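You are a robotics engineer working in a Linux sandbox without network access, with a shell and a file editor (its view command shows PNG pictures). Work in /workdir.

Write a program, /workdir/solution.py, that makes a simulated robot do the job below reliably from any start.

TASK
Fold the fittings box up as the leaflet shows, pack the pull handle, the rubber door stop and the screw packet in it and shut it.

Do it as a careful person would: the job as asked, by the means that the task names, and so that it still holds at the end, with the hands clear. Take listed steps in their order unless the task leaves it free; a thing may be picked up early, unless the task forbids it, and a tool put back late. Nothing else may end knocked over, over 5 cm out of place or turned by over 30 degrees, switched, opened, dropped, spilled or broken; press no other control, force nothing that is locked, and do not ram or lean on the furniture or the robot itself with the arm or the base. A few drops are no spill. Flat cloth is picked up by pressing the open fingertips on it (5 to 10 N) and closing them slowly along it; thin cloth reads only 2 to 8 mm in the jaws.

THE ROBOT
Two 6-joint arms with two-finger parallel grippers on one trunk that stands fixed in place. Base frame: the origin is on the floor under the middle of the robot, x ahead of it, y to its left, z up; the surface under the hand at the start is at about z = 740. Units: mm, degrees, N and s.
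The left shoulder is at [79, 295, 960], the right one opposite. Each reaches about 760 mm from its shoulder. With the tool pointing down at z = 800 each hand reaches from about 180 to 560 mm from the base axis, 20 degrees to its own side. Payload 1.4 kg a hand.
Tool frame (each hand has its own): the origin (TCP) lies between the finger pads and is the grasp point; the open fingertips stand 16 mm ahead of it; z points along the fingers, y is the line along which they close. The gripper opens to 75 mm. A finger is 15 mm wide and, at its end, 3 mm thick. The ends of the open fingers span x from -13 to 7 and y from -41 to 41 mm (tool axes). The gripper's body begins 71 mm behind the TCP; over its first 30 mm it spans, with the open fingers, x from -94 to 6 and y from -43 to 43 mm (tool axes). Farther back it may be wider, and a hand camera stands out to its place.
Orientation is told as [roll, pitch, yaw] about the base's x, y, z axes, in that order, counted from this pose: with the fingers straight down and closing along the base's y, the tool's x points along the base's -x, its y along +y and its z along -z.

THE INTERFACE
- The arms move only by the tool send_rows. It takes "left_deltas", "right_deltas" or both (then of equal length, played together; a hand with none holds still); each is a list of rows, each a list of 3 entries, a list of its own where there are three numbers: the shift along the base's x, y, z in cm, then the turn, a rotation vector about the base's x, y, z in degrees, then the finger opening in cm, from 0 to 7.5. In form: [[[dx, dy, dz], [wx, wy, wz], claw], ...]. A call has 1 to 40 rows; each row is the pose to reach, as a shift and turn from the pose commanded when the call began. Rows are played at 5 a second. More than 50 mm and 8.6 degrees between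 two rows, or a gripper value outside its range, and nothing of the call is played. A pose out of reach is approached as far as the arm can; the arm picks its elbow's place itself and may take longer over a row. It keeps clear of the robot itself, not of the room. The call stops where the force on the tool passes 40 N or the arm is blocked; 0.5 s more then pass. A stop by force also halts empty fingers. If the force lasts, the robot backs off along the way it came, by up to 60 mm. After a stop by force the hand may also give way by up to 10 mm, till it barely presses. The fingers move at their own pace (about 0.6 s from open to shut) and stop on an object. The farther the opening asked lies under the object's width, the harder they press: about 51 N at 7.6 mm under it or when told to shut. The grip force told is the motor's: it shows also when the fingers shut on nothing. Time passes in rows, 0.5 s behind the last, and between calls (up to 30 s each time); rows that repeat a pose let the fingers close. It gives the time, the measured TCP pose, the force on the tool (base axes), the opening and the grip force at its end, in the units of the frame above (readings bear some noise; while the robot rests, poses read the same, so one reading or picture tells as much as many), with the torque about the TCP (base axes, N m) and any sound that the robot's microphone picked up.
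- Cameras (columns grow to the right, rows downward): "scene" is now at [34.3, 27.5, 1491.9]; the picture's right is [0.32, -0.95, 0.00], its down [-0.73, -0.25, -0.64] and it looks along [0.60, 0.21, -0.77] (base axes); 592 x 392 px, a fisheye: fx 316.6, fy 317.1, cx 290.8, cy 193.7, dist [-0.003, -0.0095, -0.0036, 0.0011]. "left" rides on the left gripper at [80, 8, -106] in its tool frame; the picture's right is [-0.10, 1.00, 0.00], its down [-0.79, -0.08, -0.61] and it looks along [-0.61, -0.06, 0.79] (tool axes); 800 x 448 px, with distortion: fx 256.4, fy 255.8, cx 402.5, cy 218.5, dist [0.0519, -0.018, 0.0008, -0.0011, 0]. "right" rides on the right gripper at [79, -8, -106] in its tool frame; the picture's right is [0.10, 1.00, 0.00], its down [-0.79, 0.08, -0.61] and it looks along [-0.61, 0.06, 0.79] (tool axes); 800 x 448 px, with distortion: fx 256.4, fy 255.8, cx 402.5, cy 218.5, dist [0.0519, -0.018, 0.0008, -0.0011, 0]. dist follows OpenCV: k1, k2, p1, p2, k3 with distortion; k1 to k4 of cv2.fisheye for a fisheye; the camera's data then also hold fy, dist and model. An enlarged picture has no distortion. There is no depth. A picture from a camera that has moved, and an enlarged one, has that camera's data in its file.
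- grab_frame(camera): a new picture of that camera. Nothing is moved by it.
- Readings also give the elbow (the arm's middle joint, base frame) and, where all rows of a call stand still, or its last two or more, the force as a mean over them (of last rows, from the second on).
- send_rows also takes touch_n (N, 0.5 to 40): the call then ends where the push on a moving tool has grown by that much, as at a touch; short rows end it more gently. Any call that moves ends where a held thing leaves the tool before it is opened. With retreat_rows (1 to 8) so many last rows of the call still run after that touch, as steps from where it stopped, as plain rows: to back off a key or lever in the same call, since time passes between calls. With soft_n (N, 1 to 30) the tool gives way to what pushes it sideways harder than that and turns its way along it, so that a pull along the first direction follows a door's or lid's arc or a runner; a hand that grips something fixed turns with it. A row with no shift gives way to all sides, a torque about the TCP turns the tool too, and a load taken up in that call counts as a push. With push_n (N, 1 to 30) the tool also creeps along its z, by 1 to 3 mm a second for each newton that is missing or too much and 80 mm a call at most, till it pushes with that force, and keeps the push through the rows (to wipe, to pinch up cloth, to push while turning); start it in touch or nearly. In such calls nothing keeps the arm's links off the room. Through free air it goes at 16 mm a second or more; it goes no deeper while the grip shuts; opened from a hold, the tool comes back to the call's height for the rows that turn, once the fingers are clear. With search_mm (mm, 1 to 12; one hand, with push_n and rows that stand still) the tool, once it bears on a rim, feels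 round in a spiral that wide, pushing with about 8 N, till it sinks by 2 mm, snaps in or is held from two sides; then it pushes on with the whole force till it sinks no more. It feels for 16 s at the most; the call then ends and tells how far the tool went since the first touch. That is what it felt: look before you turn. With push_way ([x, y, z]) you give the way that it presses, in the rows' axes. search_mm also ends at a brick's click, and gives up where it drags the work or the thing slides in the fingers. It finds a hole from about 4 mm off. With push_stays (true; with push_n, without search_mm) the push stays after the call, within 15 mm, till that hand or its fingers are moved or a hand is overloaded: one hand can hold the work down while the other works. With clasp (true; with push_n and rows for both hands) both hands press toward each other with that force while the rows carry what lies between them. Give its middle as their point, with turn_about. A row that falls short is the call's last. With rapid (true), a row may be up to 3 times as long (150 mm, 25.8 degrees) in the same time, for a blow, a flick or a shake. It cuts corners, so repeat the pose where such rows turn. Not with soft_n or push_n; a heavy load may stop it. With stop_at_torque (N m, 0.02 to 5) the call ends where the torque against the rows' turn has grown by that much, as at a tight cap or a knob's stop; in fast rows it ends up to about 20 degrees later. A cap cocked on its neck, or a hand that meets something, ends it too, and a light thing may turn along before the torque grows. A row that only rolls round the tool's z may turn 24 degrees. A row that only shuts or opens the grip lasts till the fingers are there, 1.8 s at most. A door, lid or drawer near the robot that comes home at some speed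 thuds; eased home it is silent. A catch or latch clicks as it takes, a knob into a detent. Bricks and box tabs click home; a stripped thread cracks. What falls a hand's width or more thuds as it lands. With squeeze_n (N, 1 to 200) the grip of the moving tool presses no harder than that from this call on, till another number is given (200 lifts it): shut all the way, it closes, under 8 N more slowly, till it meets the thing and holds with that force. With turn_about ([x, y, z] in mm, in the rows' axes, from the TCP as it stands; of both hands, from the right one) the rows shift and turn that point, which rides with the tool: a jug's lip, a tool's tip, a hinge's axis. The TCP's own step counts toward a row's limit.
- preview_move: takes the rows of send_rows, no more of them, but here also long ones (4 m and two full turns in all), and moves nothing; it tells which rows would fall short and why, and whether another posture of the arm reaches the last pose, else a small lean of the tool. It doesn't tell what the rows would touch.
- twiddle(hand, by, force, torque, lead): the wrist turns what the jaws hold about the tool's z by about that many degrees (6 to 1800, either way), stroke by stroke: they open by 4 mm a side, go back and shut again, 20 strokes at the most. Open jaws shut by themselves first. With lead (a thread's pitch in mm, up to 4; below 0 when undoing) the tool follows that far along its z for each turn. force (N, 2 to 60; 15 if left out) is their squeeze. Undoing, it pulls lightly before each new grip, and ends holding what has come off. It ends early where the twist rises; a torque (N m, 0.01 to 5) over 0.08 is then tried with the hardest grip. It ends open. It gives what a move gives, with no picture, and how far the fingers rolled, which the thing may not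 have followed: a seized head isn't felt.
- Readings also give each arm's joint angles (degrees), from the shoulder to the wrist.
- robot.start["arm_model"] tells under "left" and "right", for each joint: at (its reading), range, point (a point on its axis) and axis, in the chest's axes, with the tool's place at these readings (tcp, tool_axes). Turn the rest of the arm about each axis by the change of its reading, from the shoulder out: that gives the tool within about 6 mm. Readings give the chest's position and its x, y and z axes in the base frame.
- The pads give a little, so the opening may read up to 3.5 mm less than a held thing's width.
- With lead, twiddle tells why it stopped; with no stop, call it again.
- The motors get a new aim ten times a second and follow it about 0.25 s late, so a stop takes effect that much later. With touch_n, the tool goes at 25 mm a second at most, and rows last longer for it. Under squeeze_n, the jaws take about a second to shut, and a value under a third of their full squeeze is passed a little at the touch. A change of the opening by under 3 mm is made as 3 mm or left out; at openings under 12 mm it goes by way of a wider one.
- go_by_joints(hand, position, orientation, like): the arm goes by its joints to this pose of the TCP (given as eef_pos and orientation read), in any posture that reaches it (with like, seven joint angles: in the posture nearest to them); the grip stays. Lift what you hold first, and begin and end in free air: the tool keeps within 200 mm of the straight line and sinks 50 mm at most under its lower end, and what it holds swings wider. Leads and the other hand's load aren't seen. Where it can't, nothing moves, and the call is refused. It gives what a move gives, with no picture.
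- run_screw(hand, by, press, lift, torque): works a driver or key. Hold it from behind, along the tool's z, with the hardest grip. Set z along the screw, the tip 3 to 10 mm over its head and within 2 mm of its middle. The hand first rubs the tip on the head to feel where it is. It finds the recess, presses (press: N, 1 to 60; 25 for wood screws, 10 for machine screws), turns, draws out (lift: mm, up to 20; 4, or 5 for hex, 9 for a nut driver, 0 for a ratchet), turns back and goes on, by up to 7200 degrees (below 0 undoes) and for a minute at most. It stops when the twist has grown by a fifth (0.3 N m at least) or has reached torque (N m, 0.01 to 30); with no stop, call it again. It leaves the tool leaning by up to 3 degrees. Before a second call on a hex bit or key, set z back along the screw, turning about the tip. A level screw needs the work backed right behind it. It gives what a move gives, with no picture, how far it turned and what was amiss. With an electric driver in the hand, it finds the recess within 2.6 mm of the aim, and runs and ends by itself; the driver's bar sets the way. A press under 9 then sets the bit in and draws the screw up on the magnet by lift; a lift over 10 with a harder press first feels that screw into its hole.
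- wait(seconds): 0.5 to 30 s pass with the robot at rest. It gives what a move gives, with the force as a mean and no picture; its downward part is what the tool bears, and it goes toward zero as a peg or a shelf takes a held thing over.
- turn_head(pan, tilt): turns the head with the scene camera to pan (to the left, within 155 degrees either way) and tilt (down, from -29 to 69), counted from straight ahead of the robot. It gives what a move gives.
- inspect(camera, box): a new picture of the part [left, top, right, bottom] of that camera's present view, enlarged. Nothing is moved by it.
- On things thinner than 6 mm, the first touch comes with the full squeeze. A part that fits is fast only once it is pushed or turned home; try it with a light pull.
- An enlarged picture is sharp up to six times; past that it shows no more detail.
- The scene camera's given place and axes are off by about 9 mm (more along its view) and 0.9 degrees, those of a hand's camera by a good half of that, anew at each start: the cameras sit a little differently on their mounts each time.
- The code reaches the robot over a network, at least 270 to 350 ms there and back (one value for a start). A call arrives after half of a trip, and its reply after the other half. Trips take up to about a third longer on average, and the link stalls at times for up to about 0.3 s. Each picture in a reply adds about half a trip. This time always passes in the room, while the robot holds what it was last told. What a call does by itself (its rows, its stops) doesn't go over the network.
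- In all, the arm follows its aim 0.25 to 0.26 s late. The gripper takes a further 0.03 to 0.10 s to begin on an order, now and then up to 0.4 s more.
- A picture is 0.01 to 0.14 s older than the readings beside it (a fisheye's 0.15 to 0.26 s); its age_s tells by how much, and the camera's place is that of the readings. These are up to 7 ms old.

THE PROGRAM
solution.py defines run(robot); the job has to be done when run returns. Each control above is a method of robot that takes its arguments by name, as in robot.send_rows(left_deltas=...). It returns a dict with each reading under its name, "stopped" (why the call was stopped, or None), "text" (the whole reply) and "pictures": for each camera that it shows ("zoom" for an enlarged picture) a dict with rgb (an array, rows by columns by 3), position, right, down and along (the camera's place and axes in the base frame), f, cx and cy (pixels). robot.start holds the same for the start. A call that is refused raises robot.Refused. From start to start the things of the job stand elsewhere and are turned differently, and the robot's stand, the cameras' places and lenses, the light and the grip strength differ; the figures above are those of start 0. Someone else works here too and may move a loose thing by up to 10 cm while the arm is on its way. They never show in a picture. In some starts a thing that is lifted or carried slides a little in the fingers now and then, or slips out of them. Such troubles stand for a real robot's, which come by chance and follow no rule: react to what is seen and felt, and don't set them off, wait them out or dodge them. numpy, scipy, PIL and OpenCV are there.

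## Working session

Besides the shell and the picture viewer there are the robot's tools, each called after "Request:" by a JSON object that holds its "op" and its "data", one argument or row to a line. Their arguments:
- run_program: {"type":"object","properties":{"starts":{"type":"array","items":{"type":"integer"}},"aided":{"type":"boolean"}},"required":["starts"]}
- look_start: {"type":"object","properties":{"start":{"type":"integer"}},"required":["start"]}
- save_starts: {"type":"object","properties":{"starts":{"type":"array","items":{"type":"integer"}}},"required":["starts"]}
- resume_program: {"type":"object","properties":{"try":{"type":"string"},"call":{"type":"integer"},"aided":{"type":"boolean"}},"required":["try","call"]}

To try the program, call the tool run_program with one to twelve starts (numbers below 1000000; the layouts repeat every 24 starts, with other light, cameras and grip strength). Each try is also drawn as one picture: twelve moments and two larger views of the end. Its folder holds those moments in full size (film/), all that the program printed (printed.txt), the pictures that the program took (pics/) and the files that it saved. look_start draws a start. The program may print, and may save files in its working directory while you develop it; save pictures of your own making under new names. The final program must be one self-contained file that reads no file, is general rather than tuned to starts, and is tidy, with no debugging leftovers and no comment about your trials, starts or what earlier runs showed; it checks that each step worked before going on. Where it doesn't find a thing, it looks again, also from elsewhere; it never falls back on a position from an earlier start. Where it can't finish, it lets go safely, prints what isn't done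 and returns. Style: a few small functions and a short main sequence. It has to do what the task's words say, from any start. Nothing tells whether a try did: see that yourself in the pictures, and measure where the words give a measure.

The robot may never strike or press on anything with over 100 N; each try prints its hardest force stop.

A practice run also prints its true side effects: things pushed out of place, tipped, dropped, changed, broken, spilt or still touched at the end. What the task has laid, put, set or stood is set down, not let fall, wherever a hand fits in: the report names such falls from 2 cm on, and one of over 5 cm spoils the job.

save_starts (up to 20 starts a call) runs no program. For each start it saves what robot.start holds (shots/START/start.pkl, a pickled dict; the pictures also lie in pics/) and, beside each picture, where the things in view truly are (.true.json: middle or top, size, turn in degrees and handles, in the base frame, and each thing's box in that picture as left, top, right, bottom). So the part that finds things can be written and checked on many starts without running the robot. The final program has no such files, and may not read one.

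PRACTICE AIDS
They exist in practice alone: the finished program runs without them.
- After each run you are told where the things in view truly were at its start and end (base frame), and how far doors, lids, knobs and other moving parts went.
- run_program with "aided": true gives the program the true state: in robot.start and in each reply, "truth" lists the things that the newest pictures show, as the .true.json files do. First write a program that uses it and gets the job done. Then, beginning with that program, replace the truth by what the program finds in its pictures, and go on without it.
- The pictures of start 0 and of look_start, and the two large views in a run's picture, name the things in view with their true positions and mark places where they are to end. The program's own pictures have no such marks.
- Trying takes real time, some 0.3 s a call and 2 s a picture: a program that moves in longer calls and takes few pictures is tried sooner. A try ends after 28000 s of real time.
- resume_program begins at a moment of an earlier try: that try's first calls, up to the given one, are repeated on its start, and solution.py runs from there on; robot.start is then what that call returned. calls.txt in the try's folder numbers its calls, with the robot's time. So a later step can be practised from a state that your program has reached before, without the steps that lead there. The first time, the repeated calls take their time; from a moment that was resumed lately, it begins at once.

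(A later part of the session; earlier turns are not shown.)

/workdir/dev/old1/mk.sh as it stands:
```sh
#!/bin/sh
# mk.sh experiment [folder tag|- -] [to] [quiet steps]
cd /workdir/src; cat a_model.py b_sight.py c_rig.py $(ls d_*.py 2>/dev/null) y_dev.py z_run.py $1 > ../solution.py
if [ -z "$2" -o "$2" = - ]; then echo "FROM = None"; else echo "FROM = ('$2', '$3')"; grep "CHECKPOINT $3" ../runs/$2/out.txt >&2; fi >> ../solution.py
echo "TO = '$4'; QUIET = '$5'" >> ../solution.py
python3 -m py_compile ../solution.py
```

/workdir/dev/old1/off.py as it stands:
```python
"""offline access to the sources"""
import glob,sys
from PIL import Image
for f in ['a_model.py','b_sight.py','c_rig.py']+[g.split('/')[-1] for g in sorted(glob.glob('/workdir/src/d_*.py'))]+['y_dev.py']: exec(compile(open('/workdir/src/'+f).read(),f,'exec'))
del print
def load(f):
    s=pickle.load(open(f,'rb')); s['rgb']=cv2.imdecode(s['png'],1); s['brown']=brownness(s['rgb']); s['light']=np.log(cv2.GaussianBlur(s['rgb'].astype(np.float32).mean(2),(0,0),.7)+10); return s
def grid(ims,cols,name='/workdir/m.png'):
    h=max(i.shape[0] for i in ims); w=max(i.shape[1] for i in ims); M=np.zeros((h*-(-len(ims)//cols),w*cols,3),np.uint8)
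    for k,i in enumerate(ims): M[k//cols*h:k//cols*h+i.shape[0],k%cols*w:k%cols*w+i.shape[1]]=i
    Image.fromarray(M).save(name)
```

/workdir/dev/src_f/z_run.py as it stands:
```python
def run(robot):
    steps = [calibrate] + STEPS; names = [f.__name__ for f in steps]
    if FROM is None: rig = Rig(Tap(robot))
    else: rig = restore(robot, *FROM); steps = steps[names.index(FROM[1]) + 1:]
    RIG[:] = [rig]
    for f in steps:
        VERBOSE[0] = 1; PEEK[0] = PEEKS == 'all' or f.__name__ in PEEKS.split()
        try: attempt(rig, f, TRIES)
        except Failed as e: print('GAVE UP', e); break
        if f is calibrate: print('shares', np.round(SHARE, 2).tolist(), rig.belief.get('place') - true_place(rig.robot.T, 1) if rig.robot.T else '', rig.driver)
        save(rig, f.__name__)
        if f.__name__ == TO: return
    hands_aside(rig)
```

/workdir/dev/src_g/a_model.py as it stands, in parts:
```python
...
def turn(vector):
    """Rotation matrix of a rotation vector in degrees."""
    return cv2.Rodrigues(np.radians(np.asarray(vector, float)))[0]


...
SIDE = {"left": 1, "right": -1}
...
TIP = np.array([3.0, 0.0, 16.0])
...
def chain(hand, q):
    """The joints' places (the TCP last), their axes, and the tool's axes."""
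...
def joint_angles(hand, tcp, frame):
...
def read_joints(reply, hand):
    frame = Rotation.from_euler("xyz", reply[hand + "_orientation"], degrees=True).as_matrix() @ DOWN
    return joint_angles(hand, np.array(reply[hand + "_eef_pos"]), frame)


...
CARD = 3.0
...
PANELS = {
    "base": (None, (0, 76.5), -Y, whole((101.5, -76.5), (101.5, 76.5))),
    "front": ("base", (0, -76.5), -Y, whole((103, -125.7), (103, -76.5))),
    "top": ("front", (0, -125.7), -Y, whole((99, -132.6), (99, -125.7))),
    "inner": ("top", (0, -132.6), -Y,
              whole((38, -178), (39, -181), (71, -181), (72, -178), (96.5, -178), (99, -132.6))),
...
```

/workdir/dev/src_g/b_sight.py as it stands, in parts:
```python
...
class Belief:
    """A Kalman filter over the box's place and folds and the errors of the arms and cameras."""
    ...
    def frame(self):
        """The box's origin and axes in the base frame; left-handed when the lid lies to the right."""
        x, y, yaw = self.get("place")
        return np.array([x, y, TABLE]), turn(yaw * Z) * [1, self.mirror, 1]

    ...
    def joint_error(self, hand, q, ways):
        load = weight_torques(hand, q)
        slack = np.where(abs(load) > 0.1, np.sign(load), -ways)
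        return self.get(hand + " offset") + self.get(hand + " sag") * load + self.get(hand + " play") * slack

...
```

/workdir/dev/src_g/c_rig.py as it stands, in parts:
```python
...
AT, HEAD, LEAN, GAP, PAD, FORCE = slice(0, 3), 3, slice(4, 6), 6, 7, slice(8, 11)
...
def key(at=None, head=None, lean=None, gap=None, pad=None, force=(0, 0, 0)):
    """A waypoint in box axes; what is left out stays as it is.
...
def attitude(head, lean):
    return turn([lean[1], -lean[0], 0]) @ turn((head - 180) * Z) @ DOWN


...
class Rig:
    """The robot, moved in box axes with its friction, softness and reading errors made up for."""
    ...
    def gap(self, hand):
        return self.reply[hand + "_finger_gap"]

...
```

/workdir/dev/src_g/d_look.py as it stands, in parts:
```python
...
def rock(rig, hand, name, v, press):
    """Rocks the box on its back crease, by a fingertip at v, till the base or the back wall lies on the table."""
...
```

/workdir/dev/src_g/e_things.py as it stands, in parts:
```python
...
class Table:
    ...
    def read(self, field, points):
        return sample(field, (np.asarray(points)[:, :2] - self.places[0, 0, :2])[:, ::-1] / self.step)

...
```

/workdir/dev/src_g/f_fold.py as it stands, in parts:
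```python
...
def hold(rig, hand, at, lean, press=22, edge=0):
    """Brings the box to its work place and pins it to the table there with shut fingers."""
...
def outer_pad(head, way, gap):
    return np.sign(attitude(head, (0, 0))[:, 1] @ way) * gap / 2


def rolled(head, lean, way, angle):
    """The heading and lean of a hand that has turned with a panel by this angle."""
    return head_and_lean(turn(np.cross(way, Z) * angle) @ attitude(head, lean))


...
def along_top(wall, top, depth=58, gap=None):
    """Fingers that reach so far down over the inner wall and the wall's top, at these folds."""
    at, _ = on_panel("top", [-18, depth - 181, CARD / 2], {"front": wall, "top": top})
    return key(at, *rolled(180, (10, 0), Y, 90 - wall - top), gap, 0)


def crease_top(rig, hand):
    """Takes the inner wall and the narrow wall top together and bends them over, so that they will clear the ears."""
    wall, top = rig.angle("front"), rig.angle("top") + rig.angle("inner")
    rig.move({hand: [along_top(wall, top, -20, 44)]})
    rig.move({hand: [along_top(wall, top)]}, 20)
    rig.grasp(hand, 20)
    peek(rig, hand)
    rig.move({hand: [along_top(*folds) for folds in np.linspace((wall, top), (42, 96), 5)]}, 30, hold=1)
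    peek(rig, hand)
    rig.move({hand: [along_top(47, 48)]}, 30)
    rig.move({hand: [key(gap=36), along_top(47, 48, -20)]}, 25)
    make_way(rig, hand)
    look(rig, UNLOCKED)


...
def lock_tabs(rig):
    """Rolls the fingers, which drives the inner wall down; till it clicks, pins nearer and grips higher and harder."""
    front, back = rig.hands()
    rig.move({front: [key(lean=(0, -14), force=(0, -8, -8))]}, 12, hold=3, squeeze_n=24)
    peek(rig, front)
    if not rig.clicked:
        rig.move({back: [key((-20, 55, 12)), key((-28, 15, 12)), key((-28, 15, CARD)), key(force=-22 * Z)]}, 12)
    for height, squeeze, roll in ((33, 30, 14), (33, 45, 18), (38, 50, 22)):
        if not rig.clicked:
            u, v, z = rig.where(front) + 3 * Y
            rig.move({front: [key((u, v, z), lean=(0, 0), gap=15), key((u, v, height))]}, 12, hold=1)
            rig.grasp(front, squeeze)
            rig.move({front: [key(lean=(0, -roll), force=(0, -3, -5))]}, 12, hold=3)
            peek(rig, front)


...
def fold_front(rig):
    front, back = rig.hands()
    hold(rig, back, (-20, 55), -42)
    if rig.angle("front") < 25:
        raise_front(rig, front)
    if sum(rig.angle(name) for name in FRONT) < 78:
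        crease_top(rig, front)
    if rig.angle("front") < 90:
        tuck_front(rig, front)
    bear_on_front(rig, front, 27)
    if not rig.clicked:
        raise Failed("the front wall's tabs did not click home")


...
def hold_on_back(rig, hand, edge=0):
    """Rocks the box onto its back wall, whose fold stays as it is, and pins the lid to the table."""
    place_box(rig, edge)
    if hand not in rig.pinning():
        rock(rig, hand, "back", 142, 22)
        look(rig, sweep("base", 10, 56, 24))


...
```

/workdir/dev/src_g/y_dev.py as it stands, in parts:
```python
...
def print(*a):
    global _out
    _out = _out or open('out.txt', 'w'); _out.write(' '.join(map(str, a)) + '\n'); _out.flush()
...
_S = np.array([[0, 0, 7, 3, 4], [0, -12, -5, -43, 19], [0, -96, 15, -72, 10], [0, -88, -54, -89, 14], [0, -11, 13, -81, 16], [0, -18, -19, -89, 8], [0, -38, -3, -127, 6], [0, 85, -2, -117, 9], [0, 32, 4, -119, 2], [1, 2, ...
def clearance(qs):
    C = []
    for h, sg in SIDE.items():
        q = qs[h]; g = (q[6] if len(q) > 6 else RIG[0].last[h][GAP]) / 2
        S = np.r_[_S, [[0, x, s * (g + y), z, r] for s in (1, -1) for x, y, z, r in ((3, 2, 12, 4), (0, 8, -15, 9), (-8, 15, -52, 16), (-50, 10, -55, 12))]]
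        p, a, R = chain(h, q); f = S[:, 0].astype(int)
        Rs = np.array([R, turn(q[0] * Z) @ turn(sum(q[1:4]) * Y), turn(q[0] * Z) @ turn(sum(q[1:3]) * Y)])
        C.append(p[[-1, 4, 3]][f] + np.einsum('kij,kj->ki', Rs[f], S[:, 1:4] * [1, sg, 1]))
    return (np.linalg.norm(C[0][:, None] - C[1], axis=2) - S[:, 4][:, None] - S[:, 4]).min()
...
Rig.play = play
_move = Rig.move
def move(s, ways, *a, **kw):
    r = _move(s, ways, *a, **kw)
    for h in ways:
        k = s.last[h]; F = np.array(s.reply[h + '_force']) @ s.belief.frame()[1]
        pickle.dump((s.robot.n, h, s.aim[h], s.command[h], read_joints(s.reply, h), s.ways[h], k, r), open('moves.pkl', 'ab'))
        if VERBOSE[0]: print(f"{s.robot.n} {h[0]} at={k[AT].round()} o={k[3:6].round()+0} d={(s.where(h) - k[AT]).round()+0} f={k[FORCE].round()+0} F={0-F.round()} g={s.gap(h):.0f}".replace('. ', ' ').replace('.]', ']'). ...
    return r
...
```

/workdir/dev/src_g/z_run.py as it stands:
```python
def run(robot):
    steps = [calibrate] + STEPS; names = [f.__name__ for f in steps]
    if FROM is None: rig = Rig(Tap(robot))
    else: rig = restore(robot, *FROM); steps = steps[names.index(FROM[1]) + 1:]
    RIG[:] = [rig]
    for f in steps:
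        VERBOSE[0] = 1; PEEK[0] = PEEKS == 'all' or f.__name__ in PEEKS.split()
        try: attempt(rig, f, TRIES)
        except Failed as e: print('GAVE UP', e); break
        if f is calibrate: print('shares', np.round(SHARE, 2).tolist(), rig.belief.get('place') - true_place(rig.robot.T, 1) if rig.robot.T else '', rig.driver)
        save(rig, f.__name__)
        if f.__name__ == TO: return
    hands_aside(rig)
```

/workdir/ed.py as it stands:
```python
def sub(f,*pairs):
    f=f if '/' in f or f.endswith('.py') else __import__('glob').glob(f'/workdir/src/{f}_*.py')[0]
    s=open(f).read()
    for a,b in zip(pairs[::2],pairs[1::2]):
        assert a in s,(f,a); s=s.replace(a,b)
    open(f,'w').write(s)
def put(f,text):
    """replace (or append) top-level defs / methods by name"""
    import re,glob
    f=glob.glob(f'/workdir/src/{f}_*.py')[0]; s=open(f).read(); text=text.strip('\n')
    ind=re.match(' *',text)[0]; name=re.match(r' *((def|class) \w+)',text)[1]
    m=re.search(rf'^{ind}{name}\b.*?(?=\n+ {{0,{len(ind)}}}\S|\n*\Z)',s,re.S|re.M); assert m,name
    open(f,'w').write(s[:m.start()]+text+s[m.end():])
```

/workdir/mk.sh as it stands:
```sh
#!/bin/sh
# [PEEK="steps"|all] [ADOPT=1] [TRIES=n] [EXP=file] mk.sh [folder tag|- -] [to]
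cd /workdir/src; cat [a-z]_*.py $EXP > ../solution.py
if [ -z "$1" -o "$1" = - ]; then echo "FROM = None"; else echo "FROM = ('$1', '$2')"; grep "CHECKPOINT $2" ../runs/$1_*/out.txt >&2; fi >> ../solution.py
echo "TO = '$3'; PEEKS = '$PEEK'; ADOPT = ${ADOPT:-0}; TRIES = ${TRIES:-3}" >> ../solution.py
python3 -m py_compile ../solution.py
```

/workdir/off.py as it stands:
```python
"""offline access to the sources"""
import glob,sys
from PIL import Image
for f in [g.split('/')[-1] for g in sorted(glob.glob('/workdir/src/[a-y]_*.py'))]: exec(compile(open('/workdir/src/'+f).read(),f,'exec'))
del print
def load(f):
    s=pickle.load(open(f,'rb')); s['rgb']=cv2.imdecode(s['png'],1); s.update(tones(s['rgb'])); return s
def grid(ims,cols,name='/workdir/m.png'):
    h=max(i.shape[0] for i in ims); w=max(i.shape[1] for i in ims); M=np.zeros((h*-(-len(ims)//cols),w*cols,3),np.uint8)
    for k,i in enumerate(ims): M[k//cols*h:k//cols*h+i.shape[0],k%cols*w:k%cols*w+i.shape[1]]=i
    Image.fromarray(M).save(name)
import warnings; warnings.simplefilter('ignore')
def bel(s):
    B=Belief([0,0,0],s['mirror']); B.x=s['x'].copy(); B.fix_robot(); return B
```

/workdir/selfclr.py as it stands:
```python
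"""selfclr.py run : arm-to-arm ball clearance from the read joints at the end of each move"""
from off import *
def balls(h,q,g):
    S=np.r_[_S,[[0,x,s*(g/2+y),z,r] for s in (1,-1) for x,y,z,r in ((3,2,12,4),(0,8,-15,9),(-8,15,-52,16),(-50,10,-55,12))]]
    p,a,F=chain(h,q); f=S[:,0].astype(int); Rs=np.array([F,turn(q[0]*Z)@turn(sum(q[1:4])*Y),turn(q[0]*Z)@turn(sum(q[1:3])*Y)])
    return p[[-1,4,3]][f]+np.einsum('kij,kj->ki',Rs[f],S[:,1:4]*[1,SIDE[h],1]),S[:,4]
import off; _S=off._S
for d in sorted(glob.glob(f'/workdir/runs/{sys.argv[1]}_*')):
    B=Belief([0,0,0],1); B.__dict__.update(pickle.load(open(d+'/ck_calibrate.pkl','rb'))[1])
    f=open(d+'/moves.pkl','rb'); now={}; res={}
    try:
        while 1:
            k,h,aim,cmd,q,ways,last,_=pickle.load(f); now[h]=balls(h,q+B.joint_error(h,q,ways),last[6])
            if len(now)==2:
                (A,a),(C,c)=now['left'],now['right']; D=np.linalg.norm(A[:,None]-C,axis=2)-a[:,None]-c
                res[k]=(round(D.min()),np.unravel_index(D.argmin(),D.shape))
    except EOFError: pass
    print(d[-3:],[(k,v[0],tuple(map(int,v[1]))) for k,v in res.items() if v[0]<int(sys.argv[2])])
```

View /workdir/m.png

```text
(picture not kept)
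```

```bash
cd /workdir && grep -l "leant" runs/1[01]*/out.txt runs/09*/out.txt 2>/dev/null; cat src/d_look.py
```

```text
runs/114_start295/out.txt
# ---------------------------------------------------------------- finding the box

UPRIGHT = attitude(180, (0, 0))
# Place, heading and lean of the front hand and of the lid hand, from where their cameras look at the blank.
VIEWS = [(((-20, -130, 90), 265, (0, 5)), ((-20, 250, 90), 95, (0, -5))),
         (((-110, -50, 70), 180, (-10, 25)), ((-110, 190, 70), 180, (-10, -25))),
         (((20, -70, 55), 285, (-15, 0)), ((20, 230, 55), 75, (-15, 0))),
         (((-70, -110, 70), 240, (25, -10)), ((-70, 240, 70), 120, (25, 10))),
         (((-100, -60, 45), 135, (0, 0)), ((-80, 240, 45), 225, (0, 0))),
         (((-30, -200, 120), 250, (0, 15)), ((-30, 330, 120), 110, (0, -15)))]
OPEN = [{"back": back, "lid": lid} for back in range(0, 91, 3) for lid in range(-9, min(back + 12, 82), 3)]


def rock(rig, hand, name, v, press):
    """Rocks the box on its back crease, by a fingertip at v, till the base or the back wall lies on the table."""
    other, angle, at = "back" if name == "base" else "base", rig.angle(name), rig.where(hand)
    path = [on_panel(name, [-15, v, CARD], {name: share * angle})[0] for share in (1, 0.5, 0)]
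    rig.move({hand: [key(), key([*at[:2], max(55, at[2])]), key(path[0] + 55 * Z, 180, (0, 28), 0, 0), key(path[0] + 12 * Z)]})
    rig.move({hand: [key(spot) for spot in path] + [key(force=-press * Z)]}, 8)
    rig.belief.set_folds({name: 0, other: angle, "lid": 0})


def withdraw(rig, hand, *further):
    """Eases off and lifts a hand clear of the box; the one that has rocked it onto its back first sets it down."""
    front, back = rig.hands()
    if hand == front and rig.angle("base") > 8:
        withdraw(rig, back, key((0, 345, 130), lean=(0, 0), gap=0, pad=0))
        rock(rig, front, "base", 20, 3)
    at = rig.where(hand)
    rig.move({hand: [key(at + 3 * Z), key([*at[:2], max(90, at[2] + 10)]), *further]})


def make_way(rig, hand):
    """Takes a hand to its end of the box, out of the head's view of it."""
    withdraw(rig, hand, key((0, -205 if hand == rig.hands()[0] else 335, 115), lean=(0, 0)))


def within_reach(rig, hand, point, frame=UPRIGHT, gap=None):
    """A waypoint in the base frame, with the fingers pointing outward as far as the arm needs to get there."""
    out = unit((point - shoulder(hand)) * (1, 1, 0))
    for lean in range(0, 40, 2):
        leaning = turn(np.cross(out, Z) * lean) @ frame
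        q = joint_angles(hand, point - leaning @ TIP, leaning)
        if q[2] > 30 and q[3] < 83:
            break
    return rig.base_key(point, leaning, gap)


def above_shoulder(rig, hand, out=300):
    return within_reach(rig, hand, np.array([310 - out / 5, out * SIDE[hand], TABLE + 250]))


def hands_aside(rig):
    ways = {}
    for hand in SIDE:
        if rig.where(hand)[2] < 80:
            withdraw(rig, hand)
        if np.linalg.norm(rig.where(hand, 0) - above_shoulder(rig, hand, 470)[AT]) > 40:
            ways[hand] = [above_shoulder(rig, hand), above_shoulder(rig, hand, 470)]
    if ways:
        rig.move(ways)


def box_picture(rig):
    return rig.shoot("scene", rig.belief.to_base((0, 65, 0)), 280)


def fit_box(rig, unsure=()):
    """Places the box by a new picture, which is given back if the box was found in it."""
    belief, shot, fits = rig.belief, dict(box_picture(rig), unsure=unsure), []
    index, before = belief.part["place"], belief.get("place")

    def fit_from(start, reaches):
        belief.reset(index, start, (15, 15, 4))
        fits.append((belief.update([shot], reaches), list(belief.get("place"))))

    fit_from(before, (24, 12, 6, 3))
    fit_from(before, (7, 4, 3))
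    if max(fits)[0] < 0.8:
        fit_from(belief.search_box(shot, before[2] + np.arange(-40, 41, 4))[1], (12, 6, 3))
    share, place = max(fits)
    belief.reset(index, place if share > 0.55 else before, (15, 15, 4))
    return shot if share > 0.55 and belief.update([shot], (3,)) else None


def find_box(rig):
    """Finds the flat blank, and on which side its lid lies."""
    hands_aside(rig)
    for pan in (0, 20, -20):
        rig.robot.turn_head(pan=pan, tilt=62)
        rig.overview = rig.shoot("scene")
        score, place, mirror = max((*Belief((0, 0, 0), m).search_box(rig.overview, range(-90, 90, 5)), m) for m in (1, -1))
        rig.belief = Belief(place, mirror, rig.belief.search_brink(rig.overview))
        if score > 0.3 and fit_box(rig):
            return
    raise Failed("the box was not found")


def find_driver(rig):
    """Finds the screwdriver of the job next to this one, which stands on its block as high as the wrists."""
    spots = np.array(list(product(range(350, 700, 75), range(-675, 700, 75), [TABLE])))
    best = max(rig.belief.search_things(rig.overview, spots, [DRIVER]), key=lambda match: match.score)
    rig.driver = best.place if best.score > 0.25 else NOWHERE


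def viewpoint(rig, hand, at, head, lean):
    point = np.clip(rig.belief.to_base(at), (270, -310, 0), (440, 310, np.inf))
    out = (point - shoulder(hand)) * (1, 1, 0)
    point -= unit(out) * max(0, np.linalg.norm(out) - 410)
    return key(rig.belief.to_box(point), head - rig.belief.get("place")[2] * rig.belief.mirror, lean, 75, 0)


def fit_views(belief, views):
    """The shares of the outline that are found in the hands' views, and the belief fitted to them.

    A fit that its first view leads astray is begun anew from the next view."""
    fits = []
    for first in range(len(views)):
        fitted = deepcopy(belief)
        shares = [fitted.update(shots, (40, 24, 12, 6, 3) if k < 2 else (16, 8, 4, 3))
                  for k, shots in enumerate(views[first:] + views[:first])]
        fits.append((shares, fitted))
        if np.mean(shares) > 0.86:
            break
    return max(fits, key=lambda fit: sum(fit[0]))


def calibrate(rig):
    """Learns the errors of the arms and cameras from pictures of the blank, whose shape is known."""
    find_box(rig)
    find_driver(rig)
    views = []
    rig.move({hand: [above_shoulder(rig, hand)] for hand in SIDE})
    for poses in VIEWS:
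        rig.move({hand: [viewpoint(rig, hand, *pose)] for hand, pose in zip(rig.hands(), poses)}, hold=1)
        views.append([rig.shoot(hand) for hand in SIDE])
    hands_aside(rig)
    for shots in zip(*views):
        rig.belief.learn_mount(shots)
    shares, rig.belief = fit_views(rig.belief, views[::-1])
    rig.belief.fix_robot()
    before = rig.belief.get("place")
    if min(shares) < 0.5 or not fit_box(rig) or abs(rig.belief.get("place") - before).max() > 2:
        raise Failed("the pictures of the blank do not agree")
    find_driver(rig)


def look(rig, *choices):
    """Finds the box again; takes from each list of folds the one that the picture bears out best."""
    if rig.angle("back") > 8 and not choices:
        choices = [OPEN]
    belief, unsure = rig.belief, [name for folds in choices for name in folds[0]]
    shot, pinned = fit_box(rig, unsure), rig.pinning()
    if not shot:
        hands_aside(rig)
        place = belief.search_box(rig.shoot("scene"), range(-60, 61, 4))[1]
        belief.reset(belief.part["place"], place, 1)
        shot = fit_box(rig, unsure)
    if not shot:
        raise Failed("the box is not to be seen in the shape it should have")
    for folds in choices:
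        belief.set_folds(max(folds, key=lambda angles: belief.evidence(shot, angles)))
    if pinned and (not rig.pinning() or out_of_place(rig) > 2):
        raise Failed("the box did not stay where it was pinned")
    return shot


def work_place(rig):
    """Where the box is folded: both hands reach its base, and one its lid, with room left beside the screwdriver."""
    room = np.sign(rig.driver[1]) * np.interp(abs(rig.driver[1]), (420, 490), (25, 0))
    return np.array([rig.work_x, -85 * rig.belief.mirror - room, 0])


def out_of_place(rig):
    return abs((rig.belief.get("place") - work_place(rig)) / (10, 13, 4)).max()


def slide_box(rig, goal):
    """Draws the box to a place by two fingertips: one on the base and one on the flat lid, or else both on the base."""
    for hand in rig.pinning():
        withdraw(rig, hand)
    belief, lowering, drawing, lifting = rig.belief, {}, {}, {}
    spread = rig.angle("back") >= 8 and not rig.laid
    spots, gap, press = ((-10,), 75, -12 * Z) if spread else ((-45,) if rig.laid else (-45, 195), 0, -6 * Z)

    def over(place, height):
        point = laid_at(place, np.array([u, v * belief.mirror, CARD + height]))
        return within_reach(rig, hand, point, turn(spread * place[2] * Z) @ UPRIGHT, gap)

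    for hand, v in zip(rig.hands(), spots):
        u = np.clip(370 - belief.to_base((0, v, 0))[0], -65, 35)
        start, end = over(belief.get("place"), 0), over(goal, 0)
        end[FORCE] = (5 if spread else 4) * unit(end[AT] - start[AT]) + press
        lowering[hand] = [over(belief.get("place"), height) for height in (110, 20)]
        drawing[hand] = [start, key(force=press), key(force=end[FORCE]), end]
        lifting[hand] = [key(force=press), over(goal, 90)]
    rig.move({hand: [above_shoulder(rig, hand)] + keys for hand, keys in lowering.items()})
    rig.move(drawing, 10)
    rig.move(lifting)
    hands_aside(rig)
    look(rig)
```

```bash
cd /workdir && sed -n 1,106p src/a_model.py; head -30 dry.py
```

```text
"""Folds the fittings box, packs the pull handle, the door stop and the screw packet in it and shuts it.

The flat blank, whose shape is known, serves to calibrate the arms and cameras. Then one hand pins the card while the
other folds it, and the head's camera checks each fold. Units: mm, degrees, N."""
import re
from collections import namedtuple
from copy import deepcopy
from itertools import product

import cv2
import numpy as np
from scipy.ndimage import map_coordinates
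from scipy.spatial import KDTree
from scipy.spatial.distance import cdist
from scipy.spatial.transform import Rotation

TABLE = 740.0
X, Y, Z = np.eye(3)


class Failed(Exception):
    """A step could not be done."""


def turn(vector):
    """Rotation matrix of a rotation vector in degrees."""
    return cv2.Rodrigues(np.radians(np.asarray(vector, float)))[0]


def turn_of(matrix):
    return Rotation.from_matrix(matrix).as_rotvec(degrees=True)


def unit(vectors):
    return vectors / (np.linalg.norm(vectors, axis=-1, keepdims=True) + 1e-9)


# ---------------------------------------------------------------- the arms

SIDE = {"left": 1, "right": -1}
DOWN = np.diag([-1.0, 1.0, -1.0])
TIP = np.array([3.0, 0.0, 16.0])
LINKS = np.array([[21, 0, 0], [0, 0, 264], [-60, 0, 245], [0.9, 0, 73.6], [0, 0, 0], [44, 0, 166.6]])
AXES = np.array([Z, Y, Y, Y, X, Z])
MASS = np.array([0, 1.47, 0.98, 0.47, 0.2, 0.8])
STIFFNESS = np.array([80, 80, 80, 10, 10, 10.0])
FRICTION = np.array([0.45, 0.48, 0.45, 1.17, 1.1, 1.0])


def shoulder(hand):
    return np.array([60, 300 * SIDE[hand], 960.0])


def chain(hand, q):
    """The joints' places (the TCP last), their axes, and the tool's axes."""
    frame, points, axes = np.eye(3), [shoulder(hand)], []
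    for angle, axis, link in zip(q, AXES, LINKS):
        frame = frame @ turn(axis * angle)
        axes.append(frame @ axis)
        points.append(points[-1] + frame @ link)
    return np.array(points), np.array(axes), frame


def tool_pose(hand, q):
    points, _, frame = chain(hand, q)
    return points[-1], frame


def joint_angles(hand, tcp, frame):
    wrist = tcp - frame @ LINKS[5] - shoulder(hand)
    swing = np.degrees(np.arctan2(wrist[1], wrist[0]))
    back = turn(-swing * Z)
    pitch, yaw, roll = Rotation.from_matrix(back @ frame).as_euler("YXZ", degrees=True)
    pitch %= 360
    x, _, z = back @ wrist - LINKS[0] - turn(pitch * Y) @ LINKS[3]
    upper, fore, span = LINKS[1, 2], np.linalg.norm(LINKS[2]), np.hypot(x, z)
    bend = np.arccos(np.clip((span**2 - upper**2 - fore**2) / (2 * upper * fore), -1, 0.994))
    lift = np.degrees(np.arctan2(x, z) - np.arctan2(fore * np.sin(bend), upper + fore * np.cos(bend)))
    elbow = np.degrees(bend + np.arctan2(-LINKS[2, 0], LINKS[2, 2]))
    return np.array([swing, lift, elbow, pitch - lift - elbow, yaw, roll])


def levers(hand, q, point):
    """Metres that a point on the tool goes per radian of each joint."""
    points, axes, _ = chain(hand, q)
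    return np.cross(axes, point - points[:-1]) / 1000


def weight_torques(hand, q):
    points, axes, _ = chain(hand, q)
    middles = (points[:-1] + points[1:]) / 2
    moments = [MASS[i:] @ (middles[i:] - points[i]) for i in range(6)]
    return (np.cross(moments, -0.00981 * Z) * axes).sum(1)


def bulk(hand, q):
    """Middles and radii of balls that cover the gripper, its camera and the wrist."""
    points, axes, frame = chain(hand, q)
    on_tool = points[-1] + [[-80, -48, -80], [-80, 48, -80], [-80, 0, -75], [80, 0, -115], [0, 0, -45]] @ frame.T
    return np.r_[on_tool, [points[4] - 65 * axes[4], points[4], points[3]]], np.array([27, 27, 27, 25, 60, 35, 55, 65])


def read_joints(reply, hand):
    frame = Rotation.from_euler("xyz", reply[hand + "_orientation"], degrees=True).as_matrix() @ DOWN
    return joint_angles(hand, np.array(reply[hand + "_eef_pos"]), frame)

"""kinematic dry run: perfect robot, no pictures. dry.py [v] [layouts]"""
import sys,os,pickle,numpy as np,warnings; warnings.simplefilter('ignore')
from scipy.spatial.transform import Rotation as Ro
from summ import things
for n in [int(a) for a in sys.argv[1:] if a!='v'] or [1]:
    os.chdir('/workdir'); T=things(n); os.makedirs('/tmp/dry_start12',exist_ok=True); os.chdir('/tmp/dry_start12')
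    G={'__name__':'sol'}; exec(open('/workdir/solution.py').read(),G); G.update(FROM=None,TO='',PEEKS='',TRIES=1)
    m=1 if abs(T['fittings box']['yaw'])<90 else -1
    P={k:np.array([*T[k]['centre'][:2],T[k]['yaw']%180]) if k in T else np.array([450.,-350,0]) for k in G['THINGS']}
    B=G['Belief']; B.update=lambda *a,**k:1; B.learn_mount=lambda *a:0
    B.search_box=lambda s,*a:(s.mirror*m,list(G['true_place'](T,m)))
    B.search_thing=lambda s,shot,name,*a:[(2,*P[name])]; B.check_thing=lambda *a:(1,np.zeros(3))
    cur=[0]; pk=G['pick_up']; sd=G['set_down']; sl=G['slide_box']
    def pick(rig,t,name,p): cur[0]=name; return pk(rig,t,name,p)
    def put(rig,g,h,p,f): sd(rig,g,h,p,f); P[cur[0]]=np.array([*p[:2],0]); G['print']('PUT',p)
    def slide(rig): sl(rig); rig.belief.x[:3]=G['work_place'](rig.belief)+eval(os.environ.get('OFF','0'))
    def look(rig,*ch):
        for c in ch:
            for k in c[0]:
                a={'flap':55}.get(k,90)
                if k in G['FRONT']: a=G['LOCKED'][k] if c[0] is G['LOCKED'] else dict(front=46,top=38,inner=25)[k]
                if k in('back','lid') and 'flap' not in c[0]: a=dict(back=15,lid=0)[k] if len(c)<60 else dict(back=35,lid=23)[k]
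                if ' ear' in k and len(ch)==1: a=-12
                rig.belief.set_folds({k:a})
    G.update(find_things=G['_find'],pick_up=pick,set_down=put,slide_box=slide,look=look)
    G['Rig'].where=lambda s,h,pad=None:s.as_key(h,s.aim[h],0,s.last[h][7] if pad is None else pad)[:3]
    G['Rig'].gap=lambda s,h:max(s.reply[h+'_finger_gap'],0) or 40
    G['Rig'].shoot=G['_shoot']
    class R:
        Refused=KeyboardInterrupt
```

```bash
cd /workdir && python3 selfclr.py 114 35; cat > kc.py <<'E'
"""clearance between two keys"""
from off import *
import off; _S=off._S
def balls(h,k,m=1,place=(397,-88,0)):
    B=Belief(np.array(place)*[1,m,1],m); o,ax=B.frame(); fr=ax@attitude(k[HEAD],k[LEAN]); pt=o+ax@k[AT]; g=np.nan_to_num(k[GAP])
    q=joint_angles(h,pt-fr@(TIP+np.nan_to_num(k[PAD])*Y),fr*[1,m,1])
    S=np.r_[_S,[[0,x,s*(g/2+y),z,r] for s in (1,-1) for x,y,z,r in ((3,2,12,4),(0,8,-15,9),(-8,15,-52,16),(-50,10,-55,12))]]
    p,a,F=chain(h,q); f=S[:,0].astype(int); Rs=np.array([F,turn(q[0]*Z)@turn(sum(q[1:4])*Y),turn(q[0]*Z)@turn(sum(q[1:3])*Y)])
    return (p[[-1,4,3]][f]+np.einsum('kij,kj->ki',Rs[f],S[:,1:4]*[1,SIDE[h],1])-o)@ax,S[:,4],q
def cl(kf,kb,**kw):
    (A,a,_),(C,c,_)=balls('right',kf,**kw),balls('left',kb,**kw); D=np.linalg.norm(A[:,None]-C,axis=2)-a[:,None]-c
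    return round(D.min()),tuple(map(int,np.unravel_index(D.argmin(),D.shape)))
if __name__=='__main__':
  for wall,top in ((42,96),(38,96),(36,96),(34,96)):
    print(wall,top,[(at,l,cl(along_top(wall,top),key((*at,3),180,l,0,0))) for at,l in (((-20,55),(0,-42)),((-20,55),(0,-45)),((-30,55),(0,-42)),((-20,55),(8,-42)),((-20,55),(-6,-42)))])
  def rolling(edge,way,depth,head,lean):
    at=np.array([*edge,CARD])-(depth+7)*way; gap=depth+15; pad=-outer_pad(head,way,gap)
    return [key(at+70*Z,*rolled(head,lean,way,-2),gap,pad),key(at+35*Z,*rolled(head,lean,way,-2),gap,pad)]+[key(at+4*way,*rolled(head,lean,way,a),depth-5,pad*depth/gap) for a in (0,12,24,33,40,47)]
  print(PANELS['far wing'][:3])
  for at,hd,l in (((-15,142),180,(0,28)),((-30,142),180,(0,28)),((-45,142),180,(0,28)),((-15,142),180,(8,28)),((-15,142),180,(-8,28)),((-15,142),180,(0,33)),((-15,136),180,(0,28)),((-15,142),172,(0,28)),((-15,142),188,(0,28)),((-15,142),168,(0,28))):
    k=key((*at,3),hd,l,0,0); print(at,hd,l,balls('right',k)[2].round())
    for u in (138,-138):
      print('   ',[cl(k,r)[0] for r in rolling((u,229),np.sign(u)*X,41,90,(0,-20))],[cl(k,key((np.sign(u)*a,229,z),90,(0,-20),70,outer_pad(90,np.sign(u)*X,70)))[0] for a,z in ((147,2),(120,25),(99,31),(79,25),(69,9))])
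E
python3 kc.py
```

```text
42 96 [((-20, 55), (0, -42), (-4, (11, 3))), ((-20, 55), (0, -45), (0, (11, 3))), ((-30, 55), (0, -42), (-11, (11, 3))), ((-20, 55), (8, -42), (-16, (11, 3))), ((-20, 55), (-6, -42), (9, (11, 3)))]
38 96 [((-20, 55), (0, -42), (6, (11, 3))), ((-20, 55), (0, -45), (10, (11, 3))), ((-30, 55), (0, -42), (0, (11, 3))), ((-20, 55), (8, -42), (-5, (11, 3))), ((-20, 55), (-6, -42), (17, (11, 3)))]
36 96 [((-20, 55), (0, -42), (12, (11, 3))), ((-20, 55), (0, -45), (16, (11, 3))), ((-30, 55), (0, -42), (7, (11, 3))), ((-20, 55), (8, -42), (2, (11, 3))), ((-20, 55), (-6, -42), (22, (11, 3)))]
34 96 [((-20, 55), (0, -42), (18, (11, 3))), ((-20, 55), (0, -45), (23, (11, 3))), ((-30, 55), (0, -42), (14, (11, 3))), ((-20, 55), (8, -42), (10, (11, 3))), ((-20, 55), (-6, -42), (28, (11, 3)))]
('lid', (96.9, 212), array([1., 0., 0.]))
(-15, 142) 180 (0, 28) [ 36.  52.  87.  23. -22.  39.]
    [38, 34, 16, 15, 2, 6, 16, 28] [16, 17, 13, 13, 14]
    [90, 72, 66, 69, 50, 37, 27, 21] [66, 68, 66, 58, 46]
(-30, 142) 180 (0, 28) [ 37.  50.  92.  21. -22.  41.]
    [37, 34, 13, 19, 8, 2, 6, 16] [13, 27, 17, 9, 5]
    [90, 72, 67, 59, 42, 31, 24, 20] [67, 64, 64, 52, 43]
(-45, 142) 180 (0, 28) [ 38.  48.  96.  18. -22.  42.]
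    [39, 38, 15, 13, 18, 5, 2, 7] [14, 26, 26, 11, 2]
    [88, 74, 67, 50, 36, 28, 25, 25] [60, 62, 57, 50, 43]
(-15, 142) 180 (8, 28) [ 38.  47.  97.  12. -17.  41.]
    [39, 28, 14, 22, 12, 7, 12, 21] [14, 27, 14, 6, 7]
    [93, 75, 65, 63, 44, 32, 25, 20] [65, 65, 63, 52, 43]
(-15, 142) 180 (-8, 28) [ 35.  59.  75.  36. -27.  37.]
    [36, 34, 22, 7, 6, 16, 27, 33] [20, 18, 23, 28, 27]
    [90, 76, 72, 69, 57, 43, 32, 24] [71, 69, 68, 62, 50]
(-15, 142) 180 (0, 33) [ 35.  52.  91.  17. -27.  39.]
    [54, 41, 25, 22, 12, 15, 23, 33] [26, 24, 21, 21, 21]
    [101, 84, 76, 74, 55, 42, 33, 27] [76, 74, 71, 65, 51]
(-15, 136) 180 (0, 28) [ 35.  52.  88.  23. -22.  39.]
    [44, 38, 21, 19, 8, 11, 20, 31] [22, 21, 17, 17, 18]
    [95, 78, 72, 73, 54, 41, 32, 26] [72, 73, 71, 63, 49]
(-15, 142) 172 (0, 28) [ 35.  52.  88.  22. -22.  47.]
    [44, 42, 30, 20, 15, 20, 28, 32] [31, 25, 26, 28, 27]
    [79, 61, 56, 59, 53, 39, 30, 23] [56, 61, 68, 62, 48]
(-15, 142) 188 (0, 28) [ 37.  52.  86.  24. -22.  32.]
    [31, 23, 2, 16, -5, -6, 5, 18] [2, 15, 4, -1, 0]
    [95, 84, 76, 67, 45, 27, 23, 19] [73, 66, 64, 54, 44]
(-15, 142) 168 (0, 28) [ 35.  52.  89.  22. -23.  51.]
    [48, 45, 37, 25, 22, 27, 31, 33] [37, 31, 33, 35, 34]
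    [74, 56, 52, 54, 54, 40, 31, 24] [52, 56, 66, 64, 49]Traceback (most recent call last):
  File "/workdir/selfclr.py", line 9, in <module>
    B=Belief([0,0,0],1); B.__dict__.update(pickle.load(open(d+'/ck_calibrate.pkl','rb'))[1])
                                                       ~~~~^^^^^^^^^^^^^^^^^^^^^^^^^^^^
FileNotFoundError: [Errno 2] No such file or directory: '/workdir/runs/114_start295/ck_calibrate.pkl'
```

```bash
cd /workdir && cat > kc2.py <<'E'
from off import *
import off; _S=off._S
def balls(h,q,g):
    S=np.r_[_S,[[0,x,s*(g/2+y),z,r] for s in (1,-1) for x,y,z,r in ((3,2,12,4),(0,8,-15,9),(-8,15,-52,16),(-50,10,-55,12))]]
    p,a,F=chain(h,q); f=S[:,0].astype(int); Rs=np.array([F,turn(q[0]*Z)@turn(sum(q[1:4])*Y),turn(q[0]*Z)@turn(sum(q[1:3])*Y)])
    return p[[-1,4,3]][f]+np.einsum('kij,kj->ki',Rs[f],S[:,1:4]*[1,SIDE[h],1]),S[:,4]
ims=[]
for f in sorted(glob.glob('runs/114_start295/shots/*.pkl')):
    s=load(f); B=bel(s); now={}
    for h in SIDE:
        q,w=s['joints'][h]; now[h]=balls(h,q+B.joint_error(h,q,w),s['gaps'][h])
    (A,a),(C,c)=now['left'],now['right']; D=np.linalg.norm(A[:,None]-C,axis=2)-a[:,None]-c; print(s['name'],D.min(),np.unravel_index(D.argmin(),D.shape))
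E
python3 kc2.py; grep -n "def camera\|def view\|def project\|def hidden\|def covered\|    def " src/b_sight.py | cut -c1-120; for d in runs/113_*; do grep -h "saw base" $d/out.txt | sed -E 's/.*(tilt=[0-9]+).*/\1/' | tr '\n' ' '; done
```

```text
scene -3.5675166578538082 (np.int64(3), np.int64(11))
right -3.5675166578538082 (np.int64(3), np.int64(11))
left -3.5675166578538082 (np.int64(3), np.int64(11))
6:def project(camera, points):
113:    def __init__(self, place, mirror, brink=0):
126:    def get(self, name):
129:    def frame(self):
134:    def angles(self):
137:    def reset(self, index, value, doubt):
142:    def set_folds(self, angles):
146:    def fix_robot(self):
152:    def joint_error(self, hand, q, ways):
157:    def camera(self, shot):
172:    def rim(self, flat, panels=RIM_PANEL):
176:    def to_base(self, points):
180:    def to_box(self, points):
184:    def pixels(self, shot, points):
187:    def hidden(self, shot, points):
205:    def plan(self, shot, middle, half, step, height):
215:    def brown_plan(self, shot, step):
221:    def search_brink(self, shot):
227:    def search_box(self, shot, yaws, step=4):
242:    def search_things(self, shot, spots, things):
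258:    def check_thing(self, shot, thing, shift):
268:    def evidence(self, shot, angles):
285:    def edges(self, shot, reach):
306:    def fingertips(self, shot):
311:    def learn_mount(self, shots):
320:    def update(self, shots, reaches):
330:    def solve(self, start, firmness, terms, scale):
340:    def slopes(self, shot, misfit):
tilt=32 tilt=31 tilt=32 tilt=31 tilt=32 tilt=31 tilt=31 tilt=32 tilt=31 tilt=32 tilt=33 tilt=33 tilt=31 tilt=32 
```

```bash
cd /workdir && python3 - <<'E'
import re
p='src/y_dev.py'; s=open(p).read()
a=s.index('def clearance(qs):'); b=s.index('_move = Rig.move')
s=s[:a]+'''_S = np.r_[_S, _S[[1, 2, 3, 4, 5]] * [1, 1, -1, 1, 1]]
def arm_balls(h, q, g):
    S = np.r_[_S, [[0, x, s * (g / 2 + y), z, r] for s in (1, -1) for x, y, z, r in ((3, 2, 12, 4), (0, 8, -15, 9), (-8, 15, -52, 16), (-50, 10, -55, 12))]]
    p, a, R = chain(h, q); f = S[:, 0].astype(int)
    Rs = np.array([R, turn(q[0] * Z) @ turn(sum(q[1:4]) * Y), turn(q[0] * Z) @ turn(sum(q[1:3]) * Y)])
    return p[[-1, 4, 3]][f] + np.einsum('kij,kj->ki', Rs[f], S[:, 1:4] * [1, SIDE[h], 1]), S[:, 4]
_motor_aim = Rig.motor_aim; NOW = {}; LEAST = [(999,)]
def motor_aim(s, hand, row):
    q, press = _motor_aim(s, hand, row)
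    if sys._getframe(1).f_code.co_name == 'move':
        NOW[hand] = arm_balls(hand, q + s.belief.joint_error(hand, q, s.ways[hand]), max(row[GAP], min(s.gap(hand), 40)))
        (A, a), (C, c) = NOW['left'], NOW['right']; D = np.linalg.norm(A[:, None] - C, axis=2) - a[:, None] - c
        LEAST[0] = min(LEAST[0], (round(D.min()), *map(int, np.unravel_index(D.argmin(), D.shape))))
    return q, press
Rig.motor_aim = motor_aim
'''+s[b:]
s=s.replace('''    r = _move(s, ways, *a, **kw)
''','''    for h in SIDE: q = read_joints(s.reply, h); NOW[h] = arm_balls(h, q + s.belief.joint_error(h, q, s.ways[h]), s.gap(h))
    LEAST[0] = (999,); r = _move(s, ways, *a, **kw)
    if LEAST[0][0] < 22: print('CLOSE', s.robot.n, *LEAST[0], sys._getframe(1).f_code.co_name)
''')
open(p,'w').write(s)
E
sed -i 's/for wall,top in ((42,96),(38,96),(36,96),(34,96))/for wall,top in ((42,96),(35,96))/; s/((-20,55),(0,-45)),((-30,55),(0,-42)),((-20,55),(8,-42)),((-20,55),(-6,-42))/((-15,55),(0,-45)),((-10,55),(0,-44))/' kc.py; sed -i 's/for at,hd,l in (.*):$/for at,hd,l in (((-15,142),180,(0,28)),((-15,142),172,(0,28)),((-15,142),170,(0,28)),((-15,140),171,(0,30)),((-10,140),171,(0,30)),((-15,142),168,(0,28))):/' kc.py; python3 kc.py
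```

```text
42 96 [((-20, 55), (0, -42), (-4, (11, 3))), ((-15, 55), (0, -45), (4, (11, 3))), ((-10, 55), (0, -44), (7, (11, 3)))]
35 96 [((-20, 55), (0, -42), (15, (11, 3))), ((-15, 55), (0, -45), (22, (11, 3))), ((-10, 55), (0, -44), (23, (11, 3)))]
('lid', (96.9, 212), array([1., 0., 0.]))
(-15, 142) 180 (0, 28) [ 36.  52.  87.  23. -22.  39.]
    [33, 28, 11, 2, 2, 6, 16, 23] [9, 9, 13, 13, 14]
    [90, 72, 66, 53, 38, 31, 27, 21] [66, 68, 66, 54, 42]
(-15, 142) 172 (0, 28) [ 35.  52.  88.  22. -22.  47.]
    [39, 35, 17, 14, 15, 20, 28, 24] [16, 24, 26, 28, 27]
    [79, 61, 56, 55, 40, 33, 30, 23] [56, 57, 60, 56, 45]
(-15, 142) 170 (0, 28) [ 35.  52.  89.  22. -23.  49.]
    [40, 38, 20, 18, 18, 23, 31, 24] [19, 27, 29, 31, 31]
    [76, 59, 54, 54, 40, 33, 30, 23] [54, 55, 58, 57, 45]
(-15, 140) 171 (0, 30) [ 35.  52.  91.  20. -24.  48.]
    [47, 41, 24, 22, 22, 27, 34, 28] [23, 30, 32, 34, 34]
    [84, 66, 61, 59, 44, 37, 34, 27] [61, 62, 65, 61, 50]
(-10, 140) 171 (0, 30) [ 34.  52.  89.  21. -24.  47.]
    [46, 39, 22, 23, 23, 29, 33, 27] [22, 30, 33, 36, 35]
    [84, 67, 61, 61, 45, 37, 34, 28] [61, 63, 65, 63, 51]
(-15, 142) 168 (0, 28) [ 35.  52.  89.  22. -23.  51.]
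    [42, 41, 22, 21, 22, 27, 31, 24] [22, 31, 33, 35, 34]
    [74, 56, 52, 52, 41, 34, 31, 24] [52, 52, 55, 57, 46]
```

```bash
cd /workdir && python3 - <<'E'
from ed import *
sub('d','key(path[0] + 55 * Z, 180, (0, 28), 0, 0)','key(path[0] + 55 * Z, 170, (0, 29), 0, 0)')
sub('f','rock(rig, hand, "back", 142, 22)','rock(rig, hand, "back", 141, 22)','np.linspace((wall, top), (42, 96), 5)','np.linspace((wall, top), (35, 96), 5)',
 'hold(rig, back, (-20, 55), -42)','hold(rig, back, (-15, 55), -45)','[key((-20, 55, 12)), key((-28, 15, 12))','[key((-15, 55, 12)), key((-28, 15, 12))')
E
PEEK="" TRIES=4 ./mk.sh
```

```text
(no output)
```

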